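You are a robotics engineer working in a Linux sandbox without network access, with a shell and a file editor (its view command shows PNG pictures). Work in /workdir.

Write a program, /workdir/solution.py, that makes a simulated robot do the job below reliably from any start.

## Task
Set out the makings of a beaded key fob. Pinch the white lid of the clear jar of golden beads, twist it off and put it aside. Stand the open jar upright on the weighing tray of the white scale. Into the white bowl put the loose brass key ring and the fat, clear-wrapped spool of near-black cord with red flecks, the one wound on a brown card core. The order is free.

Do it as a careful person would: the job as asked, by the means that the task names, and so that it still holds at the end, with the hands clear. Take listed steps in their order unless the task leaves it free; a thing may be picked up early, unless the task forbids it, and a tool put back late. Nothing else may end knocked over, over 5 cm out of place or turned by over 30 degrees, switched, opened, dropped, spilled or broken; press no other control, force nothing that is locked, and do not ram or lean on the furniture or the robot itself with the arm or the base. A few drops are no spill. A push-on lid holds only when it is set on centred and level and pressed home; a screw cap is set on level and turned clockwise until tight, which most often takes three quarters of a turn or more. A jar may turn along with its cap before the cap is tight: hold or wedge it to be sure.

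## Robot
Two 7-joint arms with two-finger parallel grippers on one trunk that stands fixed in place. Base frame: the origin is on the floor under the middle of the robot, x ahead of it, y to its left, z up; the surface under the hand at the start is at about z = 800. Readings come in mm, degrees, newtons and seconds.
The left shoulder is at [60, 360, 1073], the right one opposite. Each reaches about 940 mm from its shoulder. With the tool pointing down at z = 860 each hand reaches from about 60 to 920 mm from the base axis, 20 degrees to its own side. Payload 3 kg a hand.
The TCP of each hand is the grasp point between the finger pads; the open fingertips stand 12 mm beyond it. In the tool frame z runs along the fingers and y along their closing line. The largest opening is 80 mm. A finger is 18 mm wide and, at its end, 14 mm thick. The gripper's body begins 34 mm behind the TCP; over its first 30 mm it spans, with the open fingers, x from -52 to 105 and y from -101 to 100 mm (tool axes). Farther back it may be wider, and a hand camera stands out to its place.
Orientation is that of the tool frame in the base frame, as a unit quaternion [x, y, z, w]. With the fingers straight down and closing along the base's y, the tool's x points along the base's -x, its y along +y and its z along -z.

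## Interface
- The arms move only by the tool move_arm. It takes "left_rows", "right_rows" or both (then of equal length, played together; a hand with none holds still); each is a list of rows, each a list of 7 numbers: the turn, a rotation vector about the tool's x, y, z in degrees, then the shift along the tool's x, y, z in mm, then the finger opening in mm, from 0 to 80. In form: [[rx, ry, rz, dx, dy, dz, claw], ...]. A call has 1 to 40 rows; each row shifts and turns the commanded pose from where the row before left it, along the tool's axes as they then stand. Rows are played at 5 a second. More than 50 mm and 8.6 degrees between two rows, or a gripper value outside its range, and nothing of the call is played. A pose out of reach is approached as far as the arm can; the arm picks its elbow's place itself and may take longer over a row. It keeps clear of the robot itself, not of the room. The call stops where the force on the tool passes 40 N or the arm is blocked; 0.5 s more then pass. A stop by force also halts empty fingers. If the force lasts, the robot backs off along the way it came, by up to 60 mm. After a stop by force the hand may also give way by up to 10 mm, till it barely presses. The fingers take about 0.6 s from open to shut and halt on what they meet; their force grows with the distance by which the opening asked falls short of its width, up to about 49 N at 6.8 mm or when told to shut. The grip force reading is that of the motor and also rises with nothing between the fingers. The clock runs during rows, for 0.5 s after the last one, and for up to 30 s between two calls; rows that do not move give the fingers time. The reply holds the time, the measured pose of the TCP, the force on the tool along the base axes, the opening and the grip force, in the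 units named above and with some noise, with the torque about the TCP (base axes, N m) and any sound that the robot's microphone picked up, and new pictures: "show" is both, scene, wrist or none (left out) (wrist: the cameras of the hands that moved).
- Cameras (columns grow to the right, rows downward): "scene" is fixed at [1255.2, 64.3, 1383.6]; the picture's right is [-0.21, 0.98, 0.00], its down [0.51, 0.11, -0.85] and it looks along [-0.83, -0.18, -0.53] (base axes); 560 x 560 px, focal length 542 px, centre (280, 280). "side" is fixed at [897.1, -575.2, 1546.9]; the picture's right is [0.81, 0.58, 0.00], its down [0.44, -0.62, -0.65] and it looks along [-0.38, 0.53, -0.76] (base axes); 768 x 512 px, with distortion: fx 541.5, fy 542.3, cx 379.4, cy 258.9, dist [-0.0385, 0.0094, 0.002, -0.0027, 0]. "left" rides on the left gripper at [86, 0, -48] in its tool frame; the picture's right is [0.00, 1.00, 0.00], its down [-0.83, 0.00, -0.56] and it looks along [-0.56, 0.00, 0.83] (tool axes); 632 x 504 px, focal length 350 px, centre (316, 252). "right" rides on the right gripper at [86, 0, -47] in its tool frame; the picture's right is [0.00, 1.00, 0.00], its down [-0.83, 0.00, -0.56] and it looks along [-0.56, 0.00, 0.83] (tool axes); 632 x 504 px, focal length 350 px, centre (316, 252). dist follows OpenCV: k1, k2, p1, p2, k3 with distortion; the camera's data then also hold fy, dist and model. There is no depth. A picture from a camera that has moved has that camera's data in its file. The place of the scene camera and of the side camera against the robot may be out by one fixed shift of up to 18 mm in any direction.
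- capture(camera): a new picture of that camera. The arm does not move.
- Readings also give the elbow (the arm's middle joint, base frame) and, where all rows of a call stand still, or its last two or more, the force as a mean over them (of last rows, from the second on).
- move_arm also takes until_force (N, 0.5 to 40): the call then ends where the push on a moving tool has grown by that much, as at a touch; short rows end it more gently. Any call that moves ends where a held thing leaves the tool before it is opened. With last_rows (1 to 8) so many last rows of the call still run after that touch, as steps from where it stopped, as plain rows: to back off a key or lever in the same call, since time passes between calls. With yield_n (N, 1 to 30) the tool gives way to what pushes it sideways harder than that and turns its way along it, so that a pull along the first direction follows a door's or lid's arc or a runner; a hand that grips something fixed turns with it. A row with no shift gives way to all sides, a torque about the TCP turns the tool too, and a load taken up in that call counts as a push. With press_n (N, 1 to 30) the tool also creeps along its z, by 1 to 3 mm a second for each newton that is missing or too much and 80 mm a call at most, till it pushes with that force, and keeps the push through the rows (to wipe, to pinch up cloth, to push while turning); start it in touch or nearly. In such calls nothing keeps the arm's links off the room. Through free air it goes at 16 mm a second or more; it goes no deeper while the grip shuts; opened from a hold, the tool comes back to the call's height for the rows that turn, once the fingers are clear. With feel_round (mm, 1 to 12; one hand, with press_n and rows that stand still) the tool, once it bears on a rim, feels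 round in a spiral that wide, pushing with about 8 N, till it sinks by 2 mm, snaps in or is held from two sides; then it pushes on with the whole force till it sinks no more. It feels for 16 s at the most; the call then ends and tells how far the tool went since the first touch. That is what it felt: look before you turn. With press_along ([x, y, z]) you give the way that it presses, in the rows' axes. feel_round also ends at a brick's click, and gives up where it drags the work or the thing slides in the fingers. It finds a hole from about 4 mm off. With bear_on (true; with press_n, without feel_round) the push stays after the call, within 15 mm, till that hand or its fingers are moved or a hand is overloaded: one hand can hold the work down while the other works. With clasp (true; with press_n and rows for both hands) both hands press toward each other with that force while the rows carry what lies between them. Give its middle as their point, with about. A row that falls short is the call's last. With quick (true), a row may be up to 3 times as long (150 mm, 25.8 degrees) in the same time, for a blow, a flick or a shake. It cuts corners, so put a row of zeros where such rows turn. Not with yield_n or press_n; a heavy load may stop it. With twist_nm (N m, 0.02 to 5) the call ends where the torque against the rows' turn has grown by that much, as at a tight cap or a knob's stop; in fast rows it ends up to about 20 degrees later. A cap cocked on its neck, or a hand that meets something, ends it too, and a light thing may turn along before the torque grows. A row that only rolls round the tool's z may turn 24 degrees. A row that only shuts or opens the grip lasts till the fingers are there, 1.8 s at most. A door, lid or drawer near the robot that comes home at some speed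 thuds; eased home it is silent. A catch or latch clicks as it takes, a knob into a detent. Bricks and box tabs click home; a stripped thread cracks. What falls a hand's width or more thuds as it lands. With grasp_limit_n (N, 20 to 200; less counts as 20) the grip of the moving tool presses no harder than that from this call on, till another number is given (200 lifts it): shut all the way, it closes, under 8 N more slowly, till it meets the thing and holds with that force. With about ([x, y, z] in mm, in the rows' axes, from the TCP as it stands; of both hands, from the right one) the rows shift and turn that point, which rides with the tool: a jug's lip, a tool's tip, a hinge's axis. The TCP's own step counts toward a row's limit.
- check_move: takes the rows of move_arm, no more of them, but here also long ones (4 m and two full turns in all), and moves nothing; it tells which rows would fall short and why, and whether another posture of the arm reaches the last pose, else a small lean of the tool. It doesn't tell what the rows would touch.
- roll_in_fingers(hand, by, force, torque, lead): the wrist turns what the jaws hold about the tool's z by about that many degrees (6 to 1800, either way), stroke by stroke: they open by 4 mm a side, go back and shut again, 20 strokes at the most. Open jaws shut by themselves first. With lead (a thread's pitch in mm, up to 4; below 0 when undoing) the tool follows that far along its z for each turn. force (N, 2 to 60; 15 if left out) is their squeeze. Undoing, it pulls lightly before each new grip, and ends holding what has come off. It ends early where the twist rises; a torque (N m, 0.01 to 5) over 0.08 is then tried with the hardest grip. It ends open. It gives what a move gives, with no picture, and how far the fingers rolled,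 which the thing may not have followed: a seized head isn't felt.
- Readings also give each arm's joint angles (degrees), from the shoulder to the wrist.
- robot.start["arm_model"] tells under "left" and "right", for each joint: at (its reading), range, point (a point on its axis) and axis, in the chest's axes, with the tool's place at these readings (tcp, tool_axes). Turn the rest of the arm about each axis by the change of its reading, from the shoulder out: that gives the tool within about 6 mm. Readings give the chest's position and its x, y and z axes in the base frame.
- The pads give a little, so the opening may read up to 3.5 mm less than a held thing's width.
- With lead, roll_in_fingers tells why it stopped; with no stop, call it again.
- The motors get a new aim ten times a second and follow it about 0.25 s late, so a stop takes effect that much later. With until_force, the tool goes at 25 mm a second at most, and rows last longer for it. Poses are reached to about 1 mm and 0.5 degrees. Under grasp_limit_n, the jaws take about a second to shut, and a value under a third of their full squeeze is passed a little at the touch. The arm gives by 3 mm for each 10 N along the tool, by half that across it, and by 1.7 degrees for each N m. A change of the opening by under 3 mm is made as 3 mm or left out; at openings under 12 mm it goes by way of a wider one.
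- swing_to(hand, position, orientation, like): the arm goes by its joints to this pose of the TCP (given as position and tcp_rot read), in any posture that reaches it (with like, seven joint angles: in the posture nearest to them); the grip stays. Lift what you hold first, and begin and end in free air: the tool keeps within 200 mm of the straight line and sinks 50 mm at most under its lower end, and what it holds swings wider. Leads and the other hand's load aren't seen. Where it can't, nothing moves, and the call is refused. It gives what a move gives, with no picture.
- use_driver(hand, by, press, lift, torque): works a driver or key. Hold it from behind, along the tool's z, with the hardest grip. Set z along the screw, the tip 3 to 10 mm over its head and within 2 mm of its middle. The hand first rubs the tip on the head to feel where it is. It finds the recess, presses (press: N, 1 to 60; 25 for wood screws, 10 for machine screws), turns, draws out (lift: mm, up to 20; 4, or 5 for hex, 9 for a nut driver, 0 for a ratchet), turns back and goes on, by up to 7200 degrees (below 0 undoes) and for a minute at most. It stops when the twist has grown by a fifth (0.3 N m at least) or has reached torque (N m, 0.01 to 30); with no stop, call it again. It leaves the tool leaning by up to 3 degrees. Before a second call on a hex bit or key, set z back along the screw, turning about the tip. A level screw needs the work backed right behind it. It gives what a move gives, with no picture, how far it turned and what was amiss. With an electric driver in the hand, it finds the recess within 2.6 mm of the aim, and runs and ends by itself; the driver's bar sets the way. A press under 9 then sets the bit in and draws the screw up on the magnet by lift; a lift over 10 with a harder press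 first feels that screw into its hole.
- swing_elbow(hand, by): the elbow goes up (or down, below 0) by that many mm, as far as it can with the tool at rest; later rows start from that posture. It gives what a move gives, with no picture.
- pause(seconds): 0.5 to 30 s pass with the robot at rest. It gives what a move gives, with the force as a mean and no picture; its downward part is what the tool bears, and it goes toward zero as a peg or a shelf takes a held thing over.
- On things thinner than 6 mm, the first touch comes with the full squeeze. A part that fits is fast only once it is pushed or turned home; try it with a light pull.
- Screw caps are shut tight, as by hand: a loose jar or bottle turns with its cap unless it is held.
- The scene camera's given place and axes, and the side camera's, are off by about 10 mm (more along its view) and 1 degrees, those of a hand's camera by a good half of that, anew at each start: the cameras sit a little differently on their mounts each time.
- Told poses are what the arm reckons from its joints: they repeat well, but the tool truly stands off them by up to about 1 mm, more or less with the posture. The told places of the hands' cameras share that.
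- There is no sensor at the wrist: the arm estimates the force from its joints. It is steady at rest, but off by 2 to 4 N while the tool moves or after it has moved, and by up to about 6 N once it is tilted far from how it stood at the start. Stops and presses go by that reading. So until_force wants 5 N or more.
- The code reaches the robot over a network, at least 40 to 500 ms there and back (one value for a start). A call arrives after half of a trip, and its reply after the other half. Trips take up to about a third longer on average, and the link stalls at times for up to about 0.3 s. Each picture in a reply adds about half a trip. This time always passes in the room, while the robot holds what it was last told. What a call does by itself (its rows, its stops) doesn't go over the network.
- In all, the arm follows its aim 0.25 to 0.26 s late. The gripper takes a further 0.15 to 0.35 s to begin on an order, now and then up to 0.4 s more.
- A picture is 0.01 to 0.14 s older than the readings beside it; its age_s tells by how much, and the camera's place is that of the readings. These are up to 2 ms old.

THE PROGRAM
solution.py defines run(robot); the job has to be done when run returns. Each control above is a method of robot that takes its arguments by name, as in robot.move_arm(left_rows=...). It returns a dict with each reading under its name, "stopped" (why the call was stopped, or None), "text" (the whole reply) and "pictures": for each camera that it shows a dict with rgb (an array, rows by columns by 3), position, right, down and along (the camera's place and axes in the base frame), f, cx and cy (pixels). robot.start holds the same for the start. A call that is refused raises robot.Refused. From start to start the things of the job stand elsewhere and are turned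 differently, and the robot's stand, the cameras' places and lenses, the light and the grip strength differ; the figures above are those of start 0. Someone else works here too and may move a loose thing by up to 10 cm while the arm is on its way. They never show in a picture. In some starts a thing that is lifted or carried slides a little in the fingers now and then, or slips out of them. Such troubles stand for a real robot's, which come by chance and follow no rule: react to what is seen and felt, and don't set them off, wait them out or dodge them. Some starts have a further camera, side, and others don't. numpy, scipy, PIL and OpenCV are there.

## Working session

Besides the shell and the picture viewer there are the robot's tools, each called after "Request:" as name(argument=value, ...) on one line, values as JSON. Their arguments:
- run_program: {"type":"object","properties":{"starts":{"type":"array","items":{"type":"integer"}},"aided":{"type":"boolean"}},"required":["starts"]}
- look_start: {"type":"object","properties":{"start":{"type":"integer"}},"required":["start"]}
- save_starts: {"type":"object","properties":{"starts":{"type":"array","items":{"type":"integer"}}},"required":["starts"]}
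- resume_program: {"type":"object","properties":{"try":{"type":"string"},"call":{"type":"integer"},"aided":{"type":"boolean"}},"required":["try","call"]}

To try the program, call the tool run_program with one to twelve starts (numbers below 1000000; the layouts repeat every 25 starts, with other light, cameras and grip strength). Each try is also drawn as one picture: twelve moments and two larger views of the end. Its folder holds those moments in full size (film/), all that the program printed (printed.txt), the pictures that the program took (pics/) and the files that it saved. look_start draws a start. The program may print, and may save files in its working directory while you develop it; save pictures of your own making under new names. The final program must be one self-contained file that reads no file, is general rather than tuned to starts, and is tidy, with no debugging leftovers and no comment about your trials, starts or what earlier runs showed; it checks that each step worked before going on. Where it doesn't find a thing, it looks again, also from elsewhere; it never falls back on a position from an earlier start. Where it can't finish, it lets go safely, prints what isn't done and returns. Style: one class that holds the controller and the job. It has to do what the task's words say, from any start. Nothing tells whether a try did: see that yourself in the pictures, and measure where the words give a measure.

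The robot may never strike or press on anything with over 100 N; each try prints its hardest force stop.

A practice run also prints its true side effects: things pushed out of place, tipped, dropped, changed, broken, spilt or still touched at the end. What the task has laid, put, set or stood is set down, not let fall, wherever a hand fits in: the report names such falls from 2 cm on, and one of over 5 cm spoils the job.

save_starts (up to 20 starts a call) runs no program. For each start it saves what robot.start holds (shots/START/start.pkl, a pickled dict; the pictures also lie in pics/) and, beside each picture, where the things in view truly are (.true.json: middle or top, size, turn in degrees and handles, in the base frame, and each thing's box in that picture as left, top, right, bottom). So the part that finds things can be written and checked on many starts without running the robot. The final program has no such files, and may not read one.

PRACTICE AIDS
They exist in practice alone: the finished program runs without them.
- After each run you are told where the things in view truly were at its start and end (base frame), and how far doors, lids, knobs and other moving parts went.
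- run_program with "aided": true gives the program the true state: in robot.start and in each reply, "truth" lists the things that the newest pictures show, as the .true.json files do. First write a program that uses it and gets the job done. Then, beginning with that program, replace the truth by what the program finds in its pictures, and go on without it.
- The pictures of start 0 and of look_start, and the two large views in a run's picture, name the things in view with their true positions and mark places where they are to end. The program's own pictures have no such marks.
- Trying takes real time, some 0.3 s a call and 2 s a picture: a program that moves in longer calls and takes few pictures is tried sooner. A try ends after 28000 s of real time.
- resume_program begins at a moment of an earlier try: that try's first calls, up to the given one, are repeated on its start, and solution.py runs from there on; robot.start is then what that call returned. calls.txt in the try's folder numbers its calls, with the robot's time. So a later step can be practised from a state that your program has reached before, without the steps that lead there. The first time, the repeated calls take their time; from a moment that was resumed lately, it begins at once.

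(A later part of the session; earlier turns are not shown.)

View /tmp/a.png

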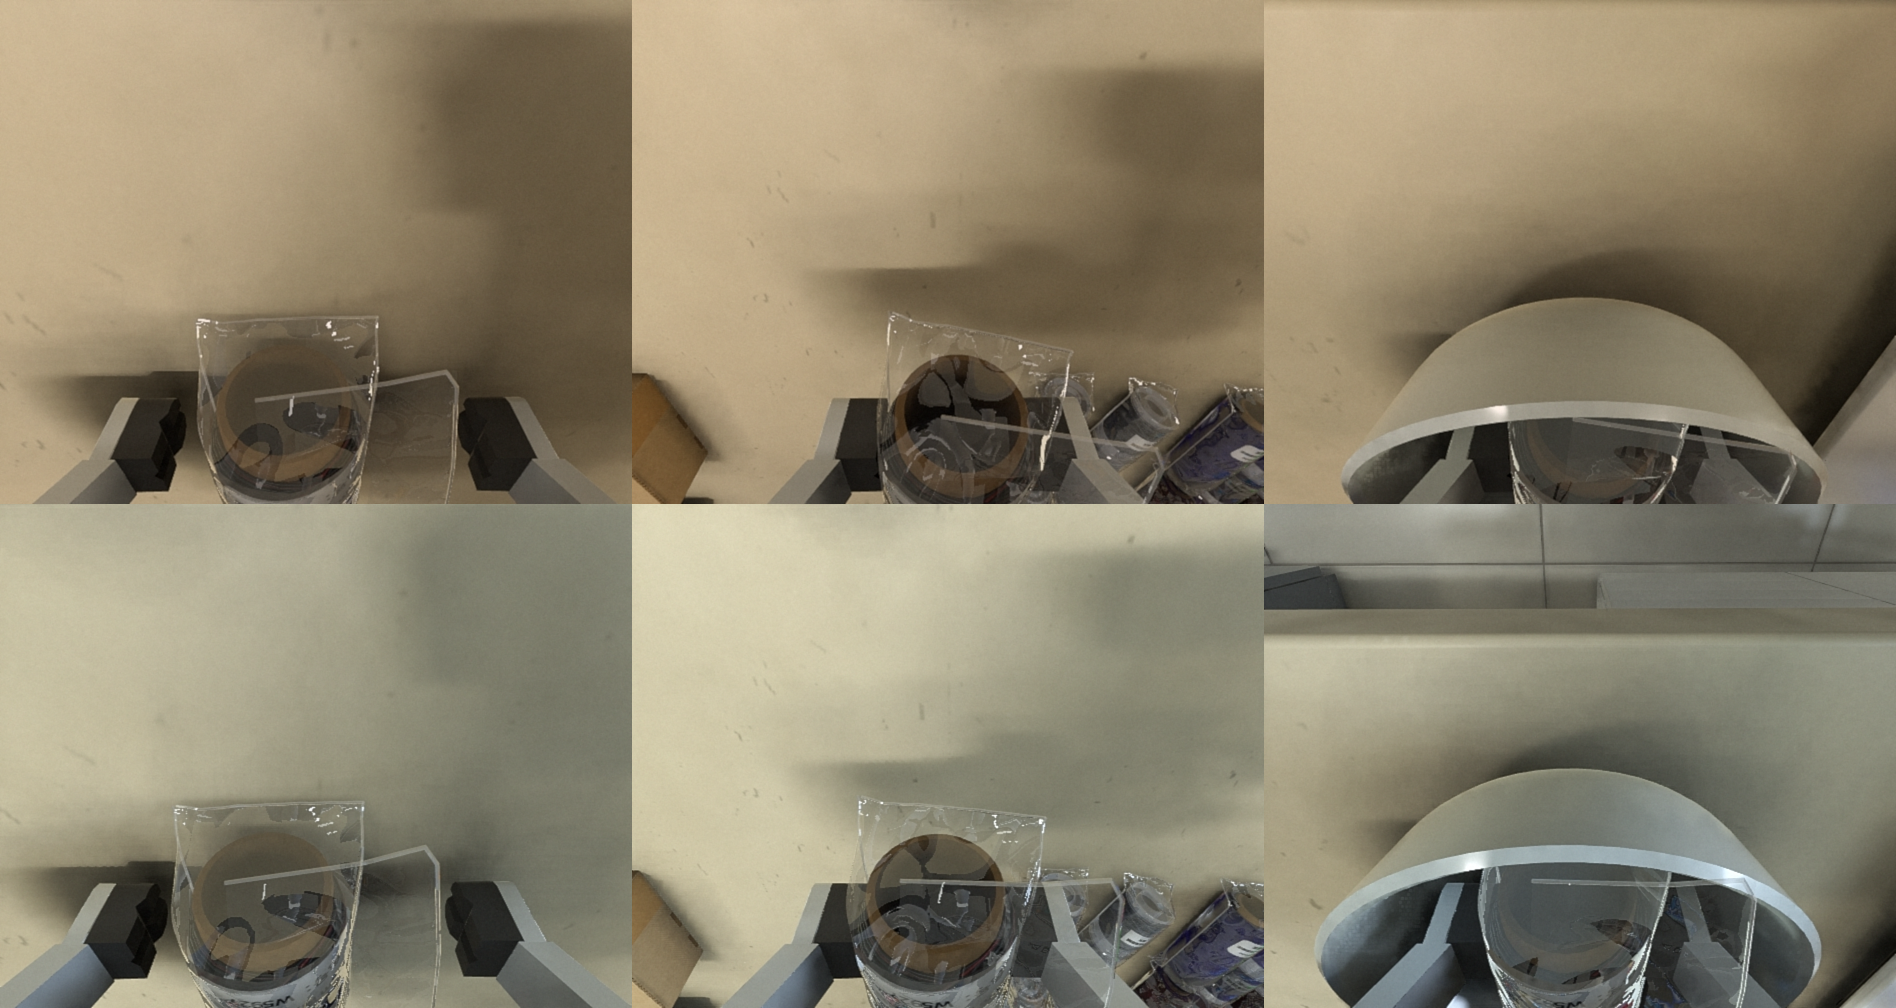

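```bash
cd /workdir && cat dev/core.py
```

```text
"""Set out the makings of a beaded key fob, guided by the two hand cameras.

Lengths are in mm, angles in degrees, places in the robot's base frame.
"""
from types import SimpleNamespace

import cv2
import numpy as np
from scipy.spatial.transform import Rotation

LEFT, RIGHT = 'left', 'right'
SHOULDER = {LEFT: np.array([60.0, 360.0]), RIGHT: np.array([60.0, -360.0])}
REACH = 780.0                           # from the shoulder, with the fingers pointing down
FINGERTIP = 12.0                        # beyond the TCP
HOVER = 60.0                            # of the TCP over what a close look measures

BENCH = 800.0
AREA = (420.0, 880.0, -620.0, 500.0)    # the bench within reach: x from, x to, y from, y to
PAN = BENCH + 18
BOWL_RIM, BOWL_FLOOR = BENCH + 46, BENCH + 7
LID_TOP, NECK_BAND = 96.0, 77.0         # over the jar's base
LID_GRIP, BODY_GRIP = 92.5, 66.0
LID_HEIGHT = 15.0
SPOOL_RADIUS, SPOOL_LENGTH = 18.0, 74.0
WIDTH = {'closed jar': 49.5, 'lid': 49.5, 'open jar': 58.5, 'ring': 24.0, 'spool': 36.5}

CARRY = BOWL_RIM + 12                   # underside of a load on its way
TRANSIT = BENCH + 130                   # an empty hand passes over the jar
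OVERVIEW = BENCH + 330
PARK = {LEFT: (440.0, 460.0), RIGHT: (440.0, -480.0)}
LOOKOUTS = {LEFT: ((520, 230), (520, 30), (520, -150), (650, 230), (520, 400)),
            RIGHT: ((520, -230), (520, -20), (520, -430), (650, -230), (650, -30), (430, -130))}
ATTEMPTS = 5


class KeyFobJob:
    """Controller for the two arms, finders for the things, and the steps of the job."""

    def __init__(self, robot):
        self.robot = robot
        self.now = robot.start
        self.claw = {LEFT: 80.0, RIGHT: 80.0}
        self.load = {LEFT: None, RIGHT: None}
        self.offset = {}
        self.tint = {}
        self.views = {}
        self.seen = {}
        self.mistakes = []
        self.bench = None
        self.twists_left = 0
        self.lid_laid = self.ring_laid = False

    # ------------------------------------------------------------------ arms

    def pose(self, hand):
        return np.array(self.now[hand + '_position'], float), Rotation.from_quat(self.now[hand + '_tcp_rot'])

    @staticmethod
    def down(yaw):
        return Rotation.from_euler('z', yaw, degrees=True) * Rotation.from_quat([0, 1, 0, 0])

    def facing(self, hand, xy, yaw):
        """Fingers down, leaning outward only as far as the reach demands."""
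        out = xy - SHOULDER[hand]
        far = np.linalg.norm(out)
        lean = np.radians(np.clip((far - REACH) / 4, 0, 25))
        return Rotation.from_rotvec(np.array([out[1], -out[0], 0]) / far * lean) * self.down(yaw)

    def play(self, hand, rows, **options):
        """Play rows and tell whether they were cut short. Losing a load is an error."""
        for first in range(0, len(rows), 40):
            part = [[*map(float, row), self.claw[hand]] for row in rows[first:first + 40]]
            self.now = self.robot.move_arm(**{hand + '_rows': part}, **options)
            self.views.clear()
            load = self.load[hand]
            if load and self.now[hand + '_opening'] < WIDTH[load.name] - 8:
                self.load[hand] = None
                self.seen[load.name].xy = self.pose(hand)[0][:2]
                raise RuntimeError(f'the {load.name} slipped out of the fingers')
            if self.now['stopped']:
                return True
        return False

    def rows_through(self, hand, stops):
        """Rows along straight lines through stops of (position, orientation, mm per row)."""
        position, facing = self.pose(hand)
        rows = []
        for goal, turned, step in stops:
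            shift, spin = np.subtract(goal, position), (facing.inv() * turned).as_rotvec()
            swing = 6 if self.load[hand] else 8
            count = int(max(np.linalg.norm(shift) / step, np.degrees(np.linalg.norm(spin)) / swing)) + 1
            for i in range(count):
                axes = facing * Rotation.from_rotvec(spin * i / count)
                rows.append([*np.degrees(spin / count), *axes.inv().apply(shift / count)])
            position, facing = goal, turned
        return rows

    def move(self, hand, goal, facing, via=(), step=45):
        """Go to a pose, by way of other poses if given, and make sure of having arrived."""
        step = min(step, 25) if self.load[hand] else step
        for _ in range(3):
            position, turned = self.pose(hand)
            if np.linalg.norm(position - goal) < 3 and (turned.inv() * facing).magnitude() < 0.03:
                return
            if self.play(hand, self.rows_through(hand, [(*stop, step) for stop in (*via, (goal, facing))])):
                raise RuntimeError(f'the {hand} hand was stopped on its way')
            via = ()
        if np.linalg.norm(self.pose(hand)[0] - goal) > 6:
            raise RuntimeError(f'the {hand} hand does not reach {np.round(goal)}')

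    def rise(self, hand, z):
        position, facing = self.pose(hand)
        self.move(hand, [*position[:2], max(z, position[2])], facing)

    def travel(self, hand, xy, z, yaw):
        """Go to a place over the bench: up, across and down. A load stays as low as it can."""
        position, turned = self.pose(hand)
        facing = self.facing(hand, xy, yaw)
        via = []
        if np.linalg.norm(position[:2] - xy) > 25:
            level = min(z, position[2]) if self.load[hand] else TRANSIT
            if position[2] < level - 3:
                via.append(([*position[:2], level], turned))
            if z < level - 3:
                via.append(([*xy, level], facing))
        self.move(hand, [*xy, z], facing, via)

    def park(self, hand):
        self.claw[hand] = 80.0
        self.travel(hand, np.array(PARK[hand]), OVERVIEW, 0)

    def lower(self, hand, xy, level, facing, beyond=0.0):
        """Lower the hand to a level, or a little beyond it, ending at a touch. Give the height reached."""
        self.move(hand, [*xy, self.pose(hand)[0][2]], facing)
        for _ in range(2):
            slow_from = min(self.pose(hand)[0][2], level + 10)
            stops = [([*xy, slow_from], facing, 5), ([*xy, level - beyond], facing, 2 if beyond else 4)]
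            touched = self.play(hand, self.rows_through(hand, stops), until_force=6)
            if not touched or self.pose(hand)[0][2] < level + 4:
                break
        return self.pose(hand)[0][2]

    def fingers(self, hand, opening):
        self.claw[hand] = float(np.clip(opening, 0, 80))
        self.play(hand, [[0] * 6] * 2)

    def grip(self, hand, name):
        """Shut the fingers and check by the width that they hold the thing."""
        self.fingers(hand, 0)
        width = self.now[hand + '_opening']
        if abs(width - WIDTH[name]) > 4:
            raise RuntimeError(f'the fingers closed to {width:.0f} mm, which is not the {name}')
        position, facing = self.pose(hand)
        self.load[hand] = SimpleNamespace(name=name, origin=position, facing=facing)

    def release(self, hand, opening):
        self.load[hand] = None
        self.fingers(hand, opening)

    def stand(self, hand, xy, level, yaw):
        """Set the load down at the expected level, let go of it and draw the hand up."""
        name = self.load[hand].name
        reached = self.lower(hand, xy, level, self.facing(hand, xy, yaw), beyond=10)
        if not level - 7 < reached < level + 14:
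            raise RuntimeError(f'the {name} came to rest {reached - level:.0f} mm off the expected level')
        self.release(hand, WIDTH[name] + 22)
        self.seen[name].xy = xy
        self.rise(hand, reached + HOVER)

    def clear_hands(self):
        """Put whatever is held back where it came from, then clear the hands."""
        for hand in (LEFT, RIGHT):
            for _ in range(2):
                try:
                    load = self.load[hand]
                    if load:
                        over = max(self.pose(hand)[0][2], load.origin[2] + HOVER)
                        self.rise(hand, over)
                        self.move(hand, [*load.origin[:2], over], load.facing)
                        self.lower(hand, load.origin[:2], load.origin[2], load.facing, beyond=10)
                        self.seen[load.name].xy = load.origin[:2]
                    self.release(hand, self.now[hand + '_opening'] + 20)
                    self.rise(hand, TRANSIT + 30)
                    self.park(hand)
                    break
                except (RuntimeError, self.robot.Refused) as trouble:
                    print(f'While clearing the {hand} hand: {trouble}.')

    # -------------------------------------------------------------- pictures

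    def look(self, hand):
        """A picture from the hand's camera; a new one if anything has moved since the last."""
        if hand not in self.views:
            picture = self.robot.capture(camera=hand)['pictures'][hand]
            self.views[hand] = self.study(hand, picture, self.pose(hand)[1])
        return self.views[hand]

    def study(self, hand, picture, facing):
        """Turn a picture into maps of blueness and redness against the bench, and of lightness."""
        log = np.log(cv2.GaussianBlur(picture['rgb'].astype(np.float32), (0, 0), 0.7) + 4)
        maps = np.dstack([log[..., 2] - log[..., :2].mean(2), log[..., 0] - log[..., 1], log.mean(2)])
        eye = np.asarray(picture['position'], float) + facing.apply([*self.offset.get(hand, (0, 0)), 0])
        view = SimpleNamespace(picture=picture, maps=maps, eye=eye, last_row=int(picture['cy'] + 0.286 * picture['f']))
        plan = self.plan(view, BENCH, AREA, 4.0)
        colours = np.stack([plan.blue[plan.seen], plan.red[plan.seen]], 1)
        tint = self.tint.get(hand)
        if tint is None:
            middle = plan.seen & (np.abs(plan.xy[..., 0] - 665) < 95)
            tint = np.array([np.percentile(plan.blue[middle], 35), np.median(plan.red[middle])])
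        for _ in range(4):
            near = np.abs(colours - tint).max(1) < 0.07
            if near.sum() > 300:
                tint = np.median(colours[near], 0)
        self.tint.setdefault(hand, tint)
        maps[..., :2] -= tint
        return view

    @staticmethod
    def project(view, points):
        picture, ray = view.picture, np.asarray(points, float) - view.eye
        depth = np.maximum(ray @ picture['along'], 1e-3)
        pixels = [picture['cx'] + picture['f'] * (ray @ picture['right']) / depth,
                  picture['cy'] + picture['f'] * (ray @ picture['down']) / depth]
        return np.clip(np.stack(pixels, -1), -2000, 2000).astype(np.float32)

    def sample(self, view, points):
        """The maps' values at a grid of points. The rows that show the fingers count as unseen."""
        u, v = np.moveaxis(self.project(view, points), -1, 0).copy()
        blue, red, light = np.moveaxis(cv2.remap(view.maps, u, v, cv2.INTER_LINEAR, None, cv2.BORDER_REPLICATE), -1, 0)
        seen = (u >= 0) & (u <= view.maps.shape[1] - 1) & (v >= 0) & (v <= view.last_row)
        return SimpleNamespace(blue=blue, red=red, light=light, seen=seen, xy=points[..., :2])

    def plan(self, view, z, box, step, pad=0):
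        """The picture as it falls on a level plane."""
        x, y = np.mgrid[box[0] - pad:box[1] + pad:step, box[2] - pad:box[3] + pad:step]
        return self.sample(view, np.dstack([x, y, np.full(x.shape, float(z))]))

    def rings(self, view, xy, z, radii):
        """The picture as it falls on level circles round a point."""
        spokes = np.outer(radii, np.exp(2j * np.pi * np.arange(48) / 48))
        return self.sample(view, np.dstack([xy[0] + spokes.real, xy[1] + spokes.imag, np.full(spokes.shape, float(z))]))

    def column(self, view, xy, low, high, radius):
        """The pixels that an upright cylinder covers."""
        rim = radius * np.exp(2j * np.pi * np.arange(24) / 24)
        points = [(xy[0] + p.real, xy[1] + p.imag, z) for p in rim for z in (low, high)]
        mask = np.zeros(view.maps.shape[:2], np.uint8)
        cv2.fillConvexPoly(mask, cv2.convexHull(np.round(self.project(view, points)).astype(np.int32)), 1)
        mask[view.last_row:] = 0
        return mask > 0

    @staticmethod
    def around(xy, half):
        return xy[0] - half, xy[0] + half, xy[1] - half, xy[1] + half

    @staticmethod
    def share(flags, where):
        return float(flags[where].mean()) if where.any() else 0.0

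    @staticmethod
    def foreign(plan):
        """How far the colour is from the bench's; over 1 is something else."""
        return np.hypot(plan.blue / 0.10, plan.red / 0.06)

    @staticmethod
    def peaks(score, margin, spacing, least, count=12):
        """The highest local maxima of a score map, away from its margin."""
        top = (score >= cv2.dilate(score, np.ones((spacing | 1, spacing | 1)))) & (score > least)
        cells = np.argwhere(top[margin:-margin, margin:-margin]) + margin
        return sorted(map(tuple, cells), key=lambda cell: -score[cell])[:count]

    def circles(self, view, z, smallest, largest, box, step, least=0.45):
        """Centres of level circles at height z, clearest first, found by edges that face one point."""
        margin = int(largest / step) + 3
        plan = self.plan(view, z, box, step, margin * step)
        edges = 0
        for layer, weight in ((plan.blue, 1.5), (plan.red, 1.5), (plan.light, 1.0)):
            layer = cv2.GaussianBlur(layer * weight, (0, 0), 1.0)
            edges = edges + (cv2.Sobel(layer, -1, 0, 1) + 1j * cv2.Sobel(layer, -1, 1, 0)) ** 2 / 64
        size = np.abs(edges) + 1e-9
        edges = edges / (size + 0.04 * np.sqrt(size)) * plan.seen
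        i, j = np.mgrid[-margin:margin + 1, -margin:margin + 1]
        score = np.zeros(edges.shape, np.float32)
        for radius in np.arange(smallest, largest + 0.1, step):
            band = np.exp(-0.5 * ((np.hypot(i, j) - radius / step) / 0.6) ** 2)
            kernel = band / band.sum() * np.exp(2j * np.arctan2(j, i))
            fit = sum(cv2.filter2D(np.float32(part(edges)), -1, np.float32(part(kernel))) for part in (np.real, np.imag))
            score = np.maximum(score, fit)
        for i, j in self.peaks(score, margin, int(0.6 * smallest / step), least):
            weight = np.maximum(score[i - 1:i + 2, j - 1:j + 2] - 0.8 * score[i, j], 0)
            yield np.tensordot(weight, plan.xy[i - 1:i + 2, j - 1:j + 2]) / weight.sum()

    # --------------------------------------------------------------- finders
    # Each yields likely sightings, best first: the place xy, the height z to hover over and a yaw for the hand.

    def white_disc(self, view, xy, z):
        face = self.rings(view, xy, z, [5, 11, 17])
        white = self.share((face.blue > 0.1) & (np.abs(face.red + 0.04) < 0.09), face.seen)
        return white > 0.55 and np.std(face.blue[face.seen]) < 0.045

    def yaw_clear_of(self, xy, name, within):
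        """The yaw that keeps the hand's long side square to the way to a near neighbour."""
        way = self.seen[name].xy - xy if name in self.seen else np.array([within, 0])
< truncated lines 305-399 >
...ean(), core[cut][bar(yaw, 84, 32)].mean()
            room = clear[cut][np.abs(np.hypot(x, y) - 63) < 13].mean()
            merit = score[i, j] + 0.7 * room + min(cord_share, 0.3) + 2 * min(core_share, 0.08)
            if cord_share > 0.15 and plan.seen[cut][bar(yaw, 84, 32)].mean() > 0.8:
                yield SimpleNamespace(xy=plan.xy[i, j], z=BENCH + 2 * SPOOL_RADIUS, yaw=yaw, upright=False, merit=merit)

    def find_scale(self, view, box, step):
        """The middle of the weighing tray, which lies toward the end away from the display."""
        plan = self.plan(view, PAN, box, 3.0)
        white = np.uint8((plan.blue > 0.1) & (plan.red < 0.02) & plan.seen)
        white = cv2.morphologyEx(white, cv2.MORPH_CLOSE, np.ones((3, 3)))
        white = cv2.morphologyEx(white, cv2.MORPH_OPEN, cv2.getStructuringElement(cv2.MORPH_ELLIPSE, (15, 15)))
        for contour in cv2.findContours(white, cv2.RETR_EXTERNAL, cv2.CHAIN_APPROX_NONE)[0]:
            corners = cv2.boxPoints(cv2.minAreaRect(contour))[:, ::-1] * 3.0 + plan.xy[0, 0]
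            short, long = sorted((corners[1] - corners[0], corners[2] - corners[1]), key=np.linalg.norm)
            width, length = np.linalg.norm(short), np.linalg.norm(long)
            if 150 < width < 190 and 195 < length < 240 and 9 * cv2.contourArea(contour) > 0.65 * width * length:
                middle, axis = corners.mean(0), long / length
                ends = [np.median(self.rings(view, middle + way * 84 * axis, PAN, [3, 7]).red) for way in (1, -1)]
                away = np.sign(ends[0] - ends[1]) if abs(ends[0] - ends[1]) > 0.03 else 0
                yield SimpleNamespace(xy=middle + 18 * away * axis, z=PAN, yaw=0.0)

    # ------------------------------------------------------------- searching

    def spot(self, hand, name, near=None, within=30):
        """Look for a thing from where the hand is: all over the bench, or closely near a place."""
        finder = getattr(self, 'find_' + name.replace(' ', '_'))
        box, step = (AREA, 2.0) if near is None else (self.around(near, within), 1.0)
        for thing in finder(self.look(hand), box, step):
            if not any(other == name and np.linalg.norm(thing.xy - xy) < 20 for other, xy in self.mistakes):
                self.seen[name] = thing
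                return thing
        return None

    def search(self, hand, *names):
        """Look from one lookout after another until one of the things is found, and give its name."""
        lookouts = np.array(LOOKOUTS[hand], float)
        if names[0] in self.seen:
            lookouts = sorted(lookouts, key=lambda xy: np.linalg.norm(xy + [100, 0] - self.seen[names[0]].xy))
        for xy in lookouts:
            self.travel(hand, xy, OVERVIEW, 0)
            for name in names:
                if self.spot(hand, name):
                    return name
        raise RuntimeError(f'the {names[0]} is not to be seen')

    def sight(self, hand, name, yaw=None, z=None):
        """Hover over a thing until a close look confirms its place; search if it has gone."""
        if name not in self.seen:
            self.search(hand, name)
        for _ in range(5):
            thought = self.seen[name]
            self.travel(hand, thought.xy, z or thought.z + HOVER, thought.yaw if yaw is None else yaw)
            thing = self.spot(hand, name, thought.xy)
            if not thing:
                self.mistakes.append((name, thought.xy))
                self.search(hand, name)
            elif np.linalg.norm(thing.xy - thought.xy) < 14:
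                return thing
        raise RuntimeError(f'the place of the {name} could not be confirmed')

    def calibrate(self, hand, name):
        """Find how the camera sits on its mount by looking at one thing with the wrist turned both ways."""
        if hand in self.offset:
            return
        places = [self.sight(hand, name, yaw).xy for yaw in (40, -40)]
        axes = [self.down(yaw).as_matrix()[:2, :2] for yaw in (40, -40)]
        self.offset[hand] = np.linalg.solve(axes[0] - axes[1], places[1] - places[0])
        place = self.seen[name].xy = places[1] + axes[1] @ self.offset[hand]
        if np.linalg.norm(self.offset[hand]) > 18 or np.linalg.norm(self.sight(hand, name).xy - place) > 4:
            del self.offset[hand]
            raise RuntimeError(f'the looks at the {name} do not agree')

    def map_bench(self):
        """Note how much bare bench there is round every point on the right hand's side."""
        self.travel(RIGHT, np.array(LOOKOUTS[RIGHT][0], float), OVERVIEW, 0)
        self.bench = self.plan(self.look(RIGHT), BENCH, AREA, 3.0)
        steps = cv2.morphologyEx(cv2.medianBlur(self.bench.light.copy(), 3), cv2.MORPH_GRADIENT, np.ones((3, 3)))
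        bare = (cv2.blur(self.foreign(self.bench), (2, 2)) < 1.1) & (steps < 0.2) & self.bench.seen
        self.bench.room = 3.0 * cv2.distanceTransform(np.uint8(bare), cv2.DIST_L2, 5)

    def distance_from(self, xy):
        return np.linalg.norm(self.bench.xy - xy, axis=-1)

    def free_place(self, cost):
        """The place of least cost among those with room for a hand, within the right arm's reach."""
        cost = cost - np.minimum(self.bench.room, 80) + 5 * np.maximum(self.distance_from(SHOULDER[RIGHT]) - REACH + 40, 0)
        cost = np.where(self.bench.room > 40, cost, np.inf)
        if not np.isfinite(cost.min()):
            raise RuntimeError('no free place was found on the bench')
        return self.bench.xy[np.unravel_index(np.argmin(cost), cost.shape)]

    # --------------------------------------------------------------- the lid

    def lid_is_aside(self):
        return self.lid_laid and bool(self.search(RIGHT, 'lid'))

    def put_lid_aside(self):
        self.map_bench()
        lid_is_off = self.search(RIGHT, 'closed jar', 'open jar') == 'open jar'
        for name in ('spool', 'bowl'):
            self.spot(RIGHT, name)
        if lid_is_off:
            lid = self.sight(RIGHT, 'lid')
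            self.lower(RIGHT, lid.xy, BENCH + FINGERTIP + 1.5, self.facing(RIGHT, lid.xy, lid.yaw))
            self.grip(RIGHT, 'lid')
            self.rise(RIGHT, BENCH + LID_TOP + 20)
        else:
            self.calibrate(RIGHT, 'closed jar')
            if not self.twists_left:
                self.loosen_lid()
            self.unscrew_lid()
        place = self.place_for_lid()
        self.travel(RIGHT, place, self.pose(RIGHT)[0][2], 0)
        self.move(RIGHT, [*place, CARRY + FINGERTIP], self.down(0))
        self.stand(RIGHT, place, BENCH + FINGERTIP + 0.5, 0)
        self.lid_laid = True

    def place_for_jar(self):
        """Where both hands reach it."""
        from_left = self.distance_from(SHOULDER[LEFT])
        return self.free_place(0.05 * from_left + np.maximum(from_left - REACH + 40, 0)
                               + np.maximum(self.bench.xy[..., 1] + 60, 0))

    def place_for_lid(self):
        """Near the jar, but out of the way of the hands and of what they will carry."""
        jar = self.distance_from(self.seen['open jar'].xy)
        cost = 0.1 * jar + 2 * np.maximum(150 - jar, 0)
        if 'bowl' in self.seen:
            cost += 2 * np.maximum(165 - self.distance_from(self.seen['bowl'].xy), 0)
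        if 'bowl' in self.seen and 'spool' in self.seen:
            way = np.linspace(self.seen['spool'].xy, self.seen['bowl'].xy, 12)
            cost += 0.5 * np.maximum(100 - np.min([self.distance_from(xy) for xy in way], 0), 0)
        return self.free_place(cost)

    def pinch_lid(self, yaw):
        self.claw[RIGHT] = 80.0
        xy = self.sight(RIGHT, 'closed jar').xy
        if self.lower(RIGHT, xy, BENCH + LID_GRIP, self.down(yaw)) > BENCH + LID_GRIP + 4:
            raise RuntimeError('a finger came down on the lid')
        self.grip(RIGHT, 'closed jar')
        return xy

    def loosen_lid(self):
        """Offer the jar to the left hand, break the lid loose, and stand the jar where both hands reach."""
        place = self.place_for_jar()
        self.pinch_lid(0)
        self.rise(RIGHT, CARRY + LID_GRIP + 3)
        tilt = Rotation.from_euler('x', 40, degrees=True)
        side = tilt * Rotation.from_matrix([[0, 1, 0], [0, 0, -1], [-1, 0, 0]])
        body, way = np.array([*place, BENCH + 120]), side.apply([0, 0, 1])
        self.move(RIGHT, body + tilt.apply([0, 0, 67]), tilt * self.down(30))
        self.move(LEFT, body - 70 * way, side, [(body - 110 * way + [0, 0, 30], side)])
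        try:
            self.move(LEFT, body - way, side, step=10)
            self.grip(LEFT, 'open jar')
            if self.play(RIGHT, [[0, 0, -6, 0, 0, -0.06]] * 20):
                raise RuntimeError('the lid did not turn')
            self.twists_left = 2
        finally:
            self.release(LEFT, 80)
            self.move(LEFT, body - 110 * way, side)
            self.park(LEFT)
        self.move(RIGHT, [*place, BENCH + LID_GRIP + 30], self.down(0), [([*place, CARRY + LID_GRIP], self.down(40))])
        self.stand(RIGHT, place, BENCH + LID_GRIP + 1, 0)

    def unscrew_lid(self):
        """Turn the loosened lid off while pressing, so that the bench holds the jar still."""
        xy = self.pinch_lid(-110)
        self.twists_left -= 1
        self.play(RIGHT, [[0] * 6] * 8 + [[0, 0, -8.4, 0, 0, 0]] * 30, press_n=25)
        self.move(RIGHT, [*xy, BENCH + LID_GRIP + 45], self.pose(RIGHT)[1])
        self.load[RIGHT].facing = self.pose(RIGHT)[1]
        if not self.spot(RIGHT, 'open jar', xy, 8):
            raise RuntimeError('the lid has not come off')
        self.load[RIGHT].name = 'lid'
        self.seen['lid'] = SimpleNamespace(xy=xy, z=BENCH + LID_HEIGHT, yaw=0.0)

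    # --------------------------------------------------------------- the jar

    def jar_is_on_scale(self):
        self.park(RIGHT)
        self.search(LEFT, 'scale')
        jar = self.spot(LEFT, 'open jar', self.seen['scale'].xy, 50)
        return bool(jar) and np.linalg.norm(jar.xy - self.seen['scale'].xy) < 35

    def stand_jar_on_scale(self):
        if 'open jar' in self.seen and np.linalg.norm(self.seen['open jar'].xy - SHOULDER[LEFT]) > REACH:
            self.park(LEFT)
            self.map_bench()
            self.carry_jar(RIGHT, self.place_for_jar(), BENCH)
            self.park(RIGHT)
        self.carry_jar(LEFT, self.seen['scale'].xy, PAN)

    def carry_jar(self, hand, place, surface):
        self.claw[hand] = 80.0
        self.calibrate(hand, 'open jar')
        jar = self.sight(hand, 'open jar')
        level = jar.z - NECK_BAND + BODY_GRIP
        if self.lower(hand, jar.xy, level, self.down(jar.yaw)) > level + 4:
            raise RuntimeError('a finger came down on the jar')
        self.grip(hand, 'open jar')
        self.rise(hand, CARRY + BODY_GRIP)
        self.travel(hand, place, CARRY + BODY_GRIP, 0)
        self.stand(hand, place, surface + BODY_GRIP, 0)

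    # ---------------------------------------------------- the ring and spool

    def bowl_contents(self):
        """The shares of the bowl's middle that look golden and dark."""
        self.park(LEFT)
        self.claw[RIGHT] = 80.0
        xy = self.sight(RIGHT, 'bowl').xy
        view = self.look(RIGHT)
        inside, wall = self.rings(view, xy, BOWL_RIM - 16, np.arange(2, 46, 1.5)), self.rings(view, xy, BOWL_RIM, [46, 50])
        floor = self.rings(view, xy, BOWL_FLOOR + 3, np.arange(2, 30, 1.5))
        dark = (inside.light < np.median(wall.light) - 0.6) & (inside.blue > -0.15)
        gold = (floor.blue < -0.1) & (floor.light > np.median(wall.light) - 0.9)
        return self.share(gold, floor.seen), self.share(dark, inside.seen)

    def ring_is_in_bowl(self):
        gold, dark = self.bowl_contents()
        self.ring_laid = self.ring_laid if dark > 0.12 else gold > 0.015
        return self.ring_laid

    def put_ring_in_bowl(self):
        self.search(RIGHT, 'ring')
        self.claw[RIGHT] = 48.0
        ring = self.sight(RIGHT, 'ring')
        facing = self.facing(RIGHT, ring.xy, ring.yaw)
        if self.lower(RIGHT, ring.xy, BENCH + FINGERTIP, facing, beyond=7) > BENCH + FINGERTIP + 2.5:
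            raise RuntimeError('the hand met something beside the ring')
        self.play(RIGHT, [[0, 0, 0, 0, 0, -0.8]])
        self.grip(RIGHT, 'ring')
        self.lay_in_bowl(CARRY + FINGERTIP - 3, BOWL_FLOOR + FINGERTIP + 8, 0)
        self.ring_laid = True

    def spool_is_in_bowl(self):
        return self.bowl_contents()[1] > 0.12

    def put_spool_in_bowl(self):
        self.search(RIGHT, 'spool')
        self.claw[RIGHT] = 66.0
        spool = self.sight(RIGHT, 'spool')
        level = BENCH + SPOOL_RADIUS + 2
        reached = self.lower(RIGHT, spool.xy, level, self.facing(RIGHT, spool.xy, spool.yaw))
        if reached > level + 9:
            raise RuntimeError('the hand met something beside the spool')
        self.grip(RIGHT, 'spool')
        self.lay_in_bowl(CARRY + reached - BENCH, BOWL_RIM - 9 + reached - level, 12)

    def lay_in_bowl(self, carry, level, beyond):
        """Carry the load to the bowl, as it stands now, and lay it on the bottom."""
        self.rise(RIGHT, carry)
        before, bowl = self.seen['bowl'], self.sight(RIGHT, 'bowl', z=carry)
        if np.linalg.norm(bowl.xy - before.xy) < 10:
            bowl = self.seen['bowl'] = before
        reached = self.lower(RIGHT, bowl.xy, level, self.facing(RIGHT, bowl.xy, bowl.yaw), beyond)
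        if reached > BOWL_RIM + 14:
            raise RuntimeError('the load came down on the rim of the bowl')
        self.release(RIGHT, self.now[RIGHT + '_opening'] + 9)
        self.rise(RIGHT, BOWL_RIM + HOVER)

    # --------------------------------------------------------------- the job

    def achieve(self, is_done, action):
        """Check, act and check again, clearing the hands after any trouble."""
        for attempt in range(ATTEMPTS + 1):
            self.mistakes.clear()
            try:
                if is_done():
                    return True
                if attempt < ATTEMPTS:
                    action()
            except (RuntimeError, self.robot.Refused) as trouble:
                print(f'Trouble: {trouble}.')
                self.clear_hands()
        return False

    def run(self):
        steps = {'the lid twisted off and put aside': (self.lid_is_aside, self.put_lid_aside),
                 'the open jar on the scale': (self.jar_is_on_scale, self.stand_jar_on_scale),
                 'the key ring in the bowl': (self.ring_is_in_bowl, self.put_ring_in_bowl),
                 'the spool in the bowl': (self.spool_is_in_bowl, self.put_spool_in_bowl)}
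        self.clear_hands()
        done = [goal for goal, step in steps.items() if self.achieve(*step)]
        still_done = [goal for goal in done if self.achieve(*steps[goal])]
        self.clear_hands()
        for goal in steps:
            print('Done:' if goal in still_done else 'Not done:', goal)


def run(robot):
    KeyFobJob(robot).run()
```

```bash
cd /workdir && cat dev/build.sh dev/wrap.py dev/vw.py; ls dev; ls runs | tail -30
```

```text
cat /workdir/dev/core.py /workdir/dev/wrap.py $1 > /workdir/solution.py


# ---- development wrapper (logging only)
import pickle, builtins, time, traceback
_log = open('log.txt', 'a', buffering=1)
def _say(*a): _log.write(' '.join(str(x) for x in a) + '\n')
def print(*a):
    _say('PRINT', *a); builtins.print(*a)
class _Proxy:
    def __init__(s, robot): s.r = robot; s.start = robot.start; s.Refused = robot.Refused; s.n = 0; s.calls = 0; s.job = None
    def move_arm(s, **k):
        rep = s.r.move_arm(**k); s.calls += 1
        h = 'left' if 'left_rows' in k else 'right'
        e = (Rotation.from_quat(rep[h + '_tcp_rot']) * Rotation.from_quat([0, 1, 0, 0])).as_euler('xyz', degrees=True)
        who = [f.name for f in traceback.extract_stack()[:-2]][-3:]
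        _say('#%d %.1f' % (s.calls, rep['t']), h[0], '.'.join(who), len(k[h + '_rows']), rep[h + '_position'], np.round(e).astype(int).tolist(), 'F', rep[h + '_wrist_force'], 'o', rep[h + '_opening'], rep[h + '_grip_force'], (rep['stopped'] or '')[:90])
        return rep
    def capture(s, camera):
        rep = s.r.capture(camera=camera); s.calls += 1; s.n += 1
        p, R = s.job.pose(camera)
        pic = dict(rep['pictures'][camera]); pic['rgb'] = cv2.imencode('.png', pic['rgb'])[1]
        pickle.dump(dict(pic=pic, cam=camera, pose=(p, R.as_matrix()), offset=s.job.offset.get(camera), tint=s.job.tint.get(camera), seen=dict(s.job.seen), load=s.job.load[camera] and s.job.load[camera].name), open('view_%03d.pkl' % s.calls, 'wb'))
        _say('#%d look' % s.calls, camera[0])
        return rep
def _traced(name):
    f = getattr(KeyFobJob, name)
    def g(self, *a, **k):
        out = f(self, *a, **k)
        show = {q: (np.round(v, 2).tolist() if not isinstance(v, bool) else v) for q, v in vars(out).items()} if isinstance(out, SimpleNamespace) else out
        _say('     ', name, [x for x in a if isinstance(x, str)], '->', show, np.round(self.offset.get(a[0], 0), 1) if name == 'calibrate' else '')
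        return out
    setattr(KeyFobJob, name, g)
for _n in ('spot', 'calibrate', 'free_place', 'bowl_contents'): _traced(_n)
def run(robot):
    np.set_printoptions(suppress=True, precision=3)
    proxy = _Proxy(robot); job = proxy.job = KeyFobJob(proxy)
    globals().get('_main', KeyFobJob.run)(job)
import pickle,glob,sys,cv2,numpy as np,os
from types import SimpleNamespace as NS
from scipy.spatial.transform import Rotation as Rot
import core
def load(run,n):
    f=glob.glob(f'/workdir/runs/{run}/view_{int(n):03d}.pkl')[0]
    d=pickle.load(open(f,'rb')); d['pic']['rgb']=cv2.imdecode(d['pic']['rgb'],1); d['name']=f.split('/')[-2]+' #'+str(n); return d
def job(d,mod=core):
    J=mod.KeyFobJob(NS(start={})); J.seen=dict(d['seen'])
    if d['offset'] is not None: J.offset[d['cam']]=d['offset']
    if d['tint'] is not None: J.tint[d['cam']]=d['tint']
    v=J.study(d['cam'],d['pic'],Rot.from_matrix(d['pose'][1])); J.look=lambda h:v
    return J,v
def allviews(pat):
    for f in sorted(glob.glob(f'/workdir/runs/{pat}/view_*.pkl')): yield load(f.split('/')[-2],f[-7:-4])
def grid(ims,n=3,out='/tmp/a.png'):
    ims=list(ims)
    while len(ims)%n: ims.append(ims[0]*0)
    cv2.imwrite(out,np.vstack([np.hstack(ims[i:i+n]) for i in range(0,len(ims),n)]))
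if __name__=='__main__':
    ims=[]
    for a in sys.argv[1:]:
        run,ns=a.split(':')
        for n in ns.split(','):
            d=load(run,n); im=d['pic']['rgb'][...,::-1].copy(); cv2.putText(im,d['name'],(4,16),0,0.5,(0,255,255),1); ims.append(im)
    grid(ims)
aided1.py
base.py
build.sh
core.py
data.py
e1.py
e2.py
e2b.py
e3.py
e5.py
e6.py
e7.py
f1.py
f2.py
mont.py
sheet.py
tab.py
vis.py
vw.py
wrap.py
x1.py
003_start0
004_start0
005_start0
006_start0
007_start0
008_start1
008_start10
008_start13
008_start2
008_start20
008_start3
008_start4
008_start5
008_start6
008_start8
009_start45
009_start49
009_start56
010_start45
```

```bash
cd /workdir && sed -n 296,404p dev/core.py
```

```text
    def white_disc(self, view, xy, z):
        face = self.rings(view, xy, z, [5, 11, 17])
        white = self.share((face.blue > 0.1) & (np.abs(face.red + 0.04) < 0.09), face.seen)
        return white > 0.55 and np.std(face.blue[face.seen]) < 0.045

    def yaw_clear_of(self, xy, name, within):
        """The yaw that keeps the hand's long side square to the way to a near neighbour."""
        way = self.seen[name].xy - xy if name in self.seen else np.array([within, 0])
        return float(np.clip(np.degrees(np.arctan2(way[1], way[0])), -135, 135)) if np.linalg.norm(way) < within else 0.0

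    def on_scale(self, xy):
        return 'scale' in self.seen and np.linalg.norm(xy - self.seen['scale'].xy) < 75

    def find_closed_jar(self, view, box, step):
        top = BENCH + LID_TOP
        for xy in self.circles(view, top, 22, 27, box, step):
            body = self.column(view, xy, BENCH + 4, BENCH + 58, 25) & ~self.column(view, xy, top - 21, top, 27)
            if self.white_disc(view, xy, top) and self.share(view.maps[..., 0] < -0.18, body) > 0.1:
                yield SimpleNamespace(xy=xy, z=top, yaw=0.0)

    def find_lid(self, view, box, step):
        top = BENCH + LID_HEIGHT
        for xy in self.circles(view, top, 22, 27, box, step, 0.5):
            beyond = self.rings(view, xy, top, [36])
            if self.white_disc(view, xy, top) and self.share(self.foreign(beyond) < 1.2, beyond.seen) > 0.4:
                yield SimpleNamespace(xy=xy, z=top, yaw=self.yaw_clear_of(xy, 'open jar', 150))

    def find_open_jar(self, view, box, step):
        for base in (PAN, BENCH):
            z = base + NECK_BAND
            for xy in self.circles(view, z, 21, 28, box, step):
                band, inside = self.rings(view, xy, z, [22.5, 24, 25.5]), self.rings(view, xy, z, [6, 12, 17])
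                if (self.on_scale(xy) == (base == PAN)
                        and self.share(band.blue.max(0) > 0.08, band.seen[1]) > 0.42
                        and self.share(inside.blue < -0.15, inside.seen) > 0.25
                        and self.share(view.maps[..., 0] < -0.18, self.column(view, xy, base + 4, base + 58, 25)) > 0.2):
                    yield SimpleNamespace(xy=xy, z=z, yaw=-20.0)

    def find_bowl(self, view, box, step):
        for xy in self.circles(view, BOWL_RIM, 50, 58, box, step, 0.25 * step):
            wall = self.rings(view, xy, BOWL_RIM, [42, 48])
            if self.share((wall.blue > 0.1) & (wall.red < 0), wall.seen) > 0.6:
                yield SimpleNamespace(xy=xy, z=BOWL_RIM, yaw=self.yaw_clear_of(xy, 'open jar', 155))

    def find_ring(self, view, box, step):
        z, margin = BENCH + 2, int(20 / step)
        plan = self.plan(view, z, box, step, margin * step)
        r = np.hypot(*np.mgrid[-margin:margin + 1, -margin:margin + 1]) * step
        wire, rest = np.abs(r - 11) < 2, (r < 6) | ((r > 16) & (r < 20))
        score = cv2.filter2D(np.clip(-plan.blue, -0.3, 0.5) * plan.seen, -1, wire / wire.sum() - rest / rest.sum())
        for cell in self.peaks(score, margin, margin, 0.05):
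            xy = plan.xy[cell]
            metal, hole, beyond = (self.rings(view, xy, z, radii) for radii in ([9.5, 11, 12.5], [2, 5], [18]))
            blue, red = np.median(hole.blue), np.median(hole.red)
            plain = (np.abs(beyond.blue - blue) < 0.08) & (np.abs(beyond.red - red) < 0.06)
            empty = np.std(hole.light) < 0.15 and np.median(hole.light) > np.median(beyond.light) - 0.28
            if (abs(blue) < 0.09 and metal.seen.mean() > 0.9 and plain.mean() > 0.5 and empty
                    and np.mean(metal.blue.min(0) < blue - 0.1) >= 0.6):
                yield SimpleNamespace(xy=xy, z=z, yaw=self.yaw_clear_of(xy, 'bowl', 170))

    def find_spool(self, view, box, step):
        """The fat spool of near-black cord on a brown core. Less is asked of one near where it was last."""
        lying = sorted(self.lying_spools(view, box, step), key=lambda spool: -spool.merit)
        yield from (spool for spool in lying if spool.merit > 1.65)
        if 'spool' in self.seen:
            others = [*self.standing_spools(view, box, step), *(spool for spool in lying if spool.merit > 1.2)]
            yield from (spool for spool in others if np.linalg.norm(spool.xy - self.seen['spool'].xy) < 100)

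    def standing_spools(self, view, box, step):
        top = BENCH + SPOOL_LENGTH
        for xy in self.circles(view, top, 12, 18, box, step, 0.4):
            hole, beyond = self.rings(view, xy, top, [3, 6, 9]), self.rings(view, xy, top, [28])
            if np.median(hole.light) < np.median(beyond.light) - 0.5 and hole.seen.all():
                yield SimpleNamespace(xy=xy, z=top, yaw=self.yaw_clear_of(xy, 'bowl', 0), upright=True)

    def lying_spools(self, view, box, step):
        """Bars of the spool's size, rated by their cord, their core and the bare bench round them."""
        margin = int(76 / step)
        plan = self.plan(view, BENCH + SPOOL_RADIUS, box, step, margin * step)
        odd = np.clip(self.foreign(plan) - 0.5, 0, 1)
        bare = np.float32((odd < 0.2) & plan.seen)
        lit, weight = (cv2.GaussianBlur(layer, (0, 0), 30 / step) for layer in (plan.light * bare, bare))
        dark = plan.light < lit / (weight + 1e-6) - 0.55
        cord = dark & (plan.blue > -0.05) & (plan.blue < 0.22) & (plan.red > -0.04)
        core = (plan.blue < 0.03) & (plan.blue > -0.25) & (plan.red > 0.06)
        body = np.float32(np.maximum(odd, dark) * plan.seen)
        clear = cv2.erode(np.uint8(body < 0.4), np.ones((int(10 / step),) * 2)) * plan.seen
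        x, y = np.mgrid[-margin:margin + 1, -margin:margin + 1] * step

        def bar(yaw, length, width):
            turned = (x + 1j * y) * np.exp(-1j * np.radians(yaw))
            return (np.abs(turned.real) <= length / 2) & (np.abs(turned.imag) <= width / 2)

        yaws = np.arange(-90, 90, 5 * step)
        fits = []
        for yaw in yaws:
            inside, border = bar(yaw, 66, 32), bar(yaw, 106, 62) & ~bar(yaw, 90, 44)
            fits.append(cv2.filter2D(body, -1, inside / inside.sum() - 0.6 * border / border.sum()))
        score = np.max(fits, 0)
        for i, j in self.peaks(score, margin, int(30 / step), 0.45, 40):
            yaw = float(yaws[np.argmax([fit[i, j] for fit in fits])])
            cut = np.s_[i - margin:i + margin + 1, j - margin:j + margin + 1]
            cord_share, core_share = cord[cut][bar(yaw, 60, 28)].mean(), core[cut][bar(yaw, 84, 32)].mean()
            room = clear[cut][np.abs(np.hypot(x, y) - 63) < 13].mean()
            merit = score[i, j] + 0.7 * room + min(cord_share, 0.3) + 2 * min(core_share, 0.08)
            if cord_share > 0.15 and plan.seen[cut][bar(yaw, 84, 32)].mean() > 0.8:
                yield SimpleNamespace(xy=plan.xy[i, j], z=BENCH + 2 * SPOOL_RADIUS, yaw=yaw, upright=False, merit=merit)

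    def find_scale(self, view, box, step):
```

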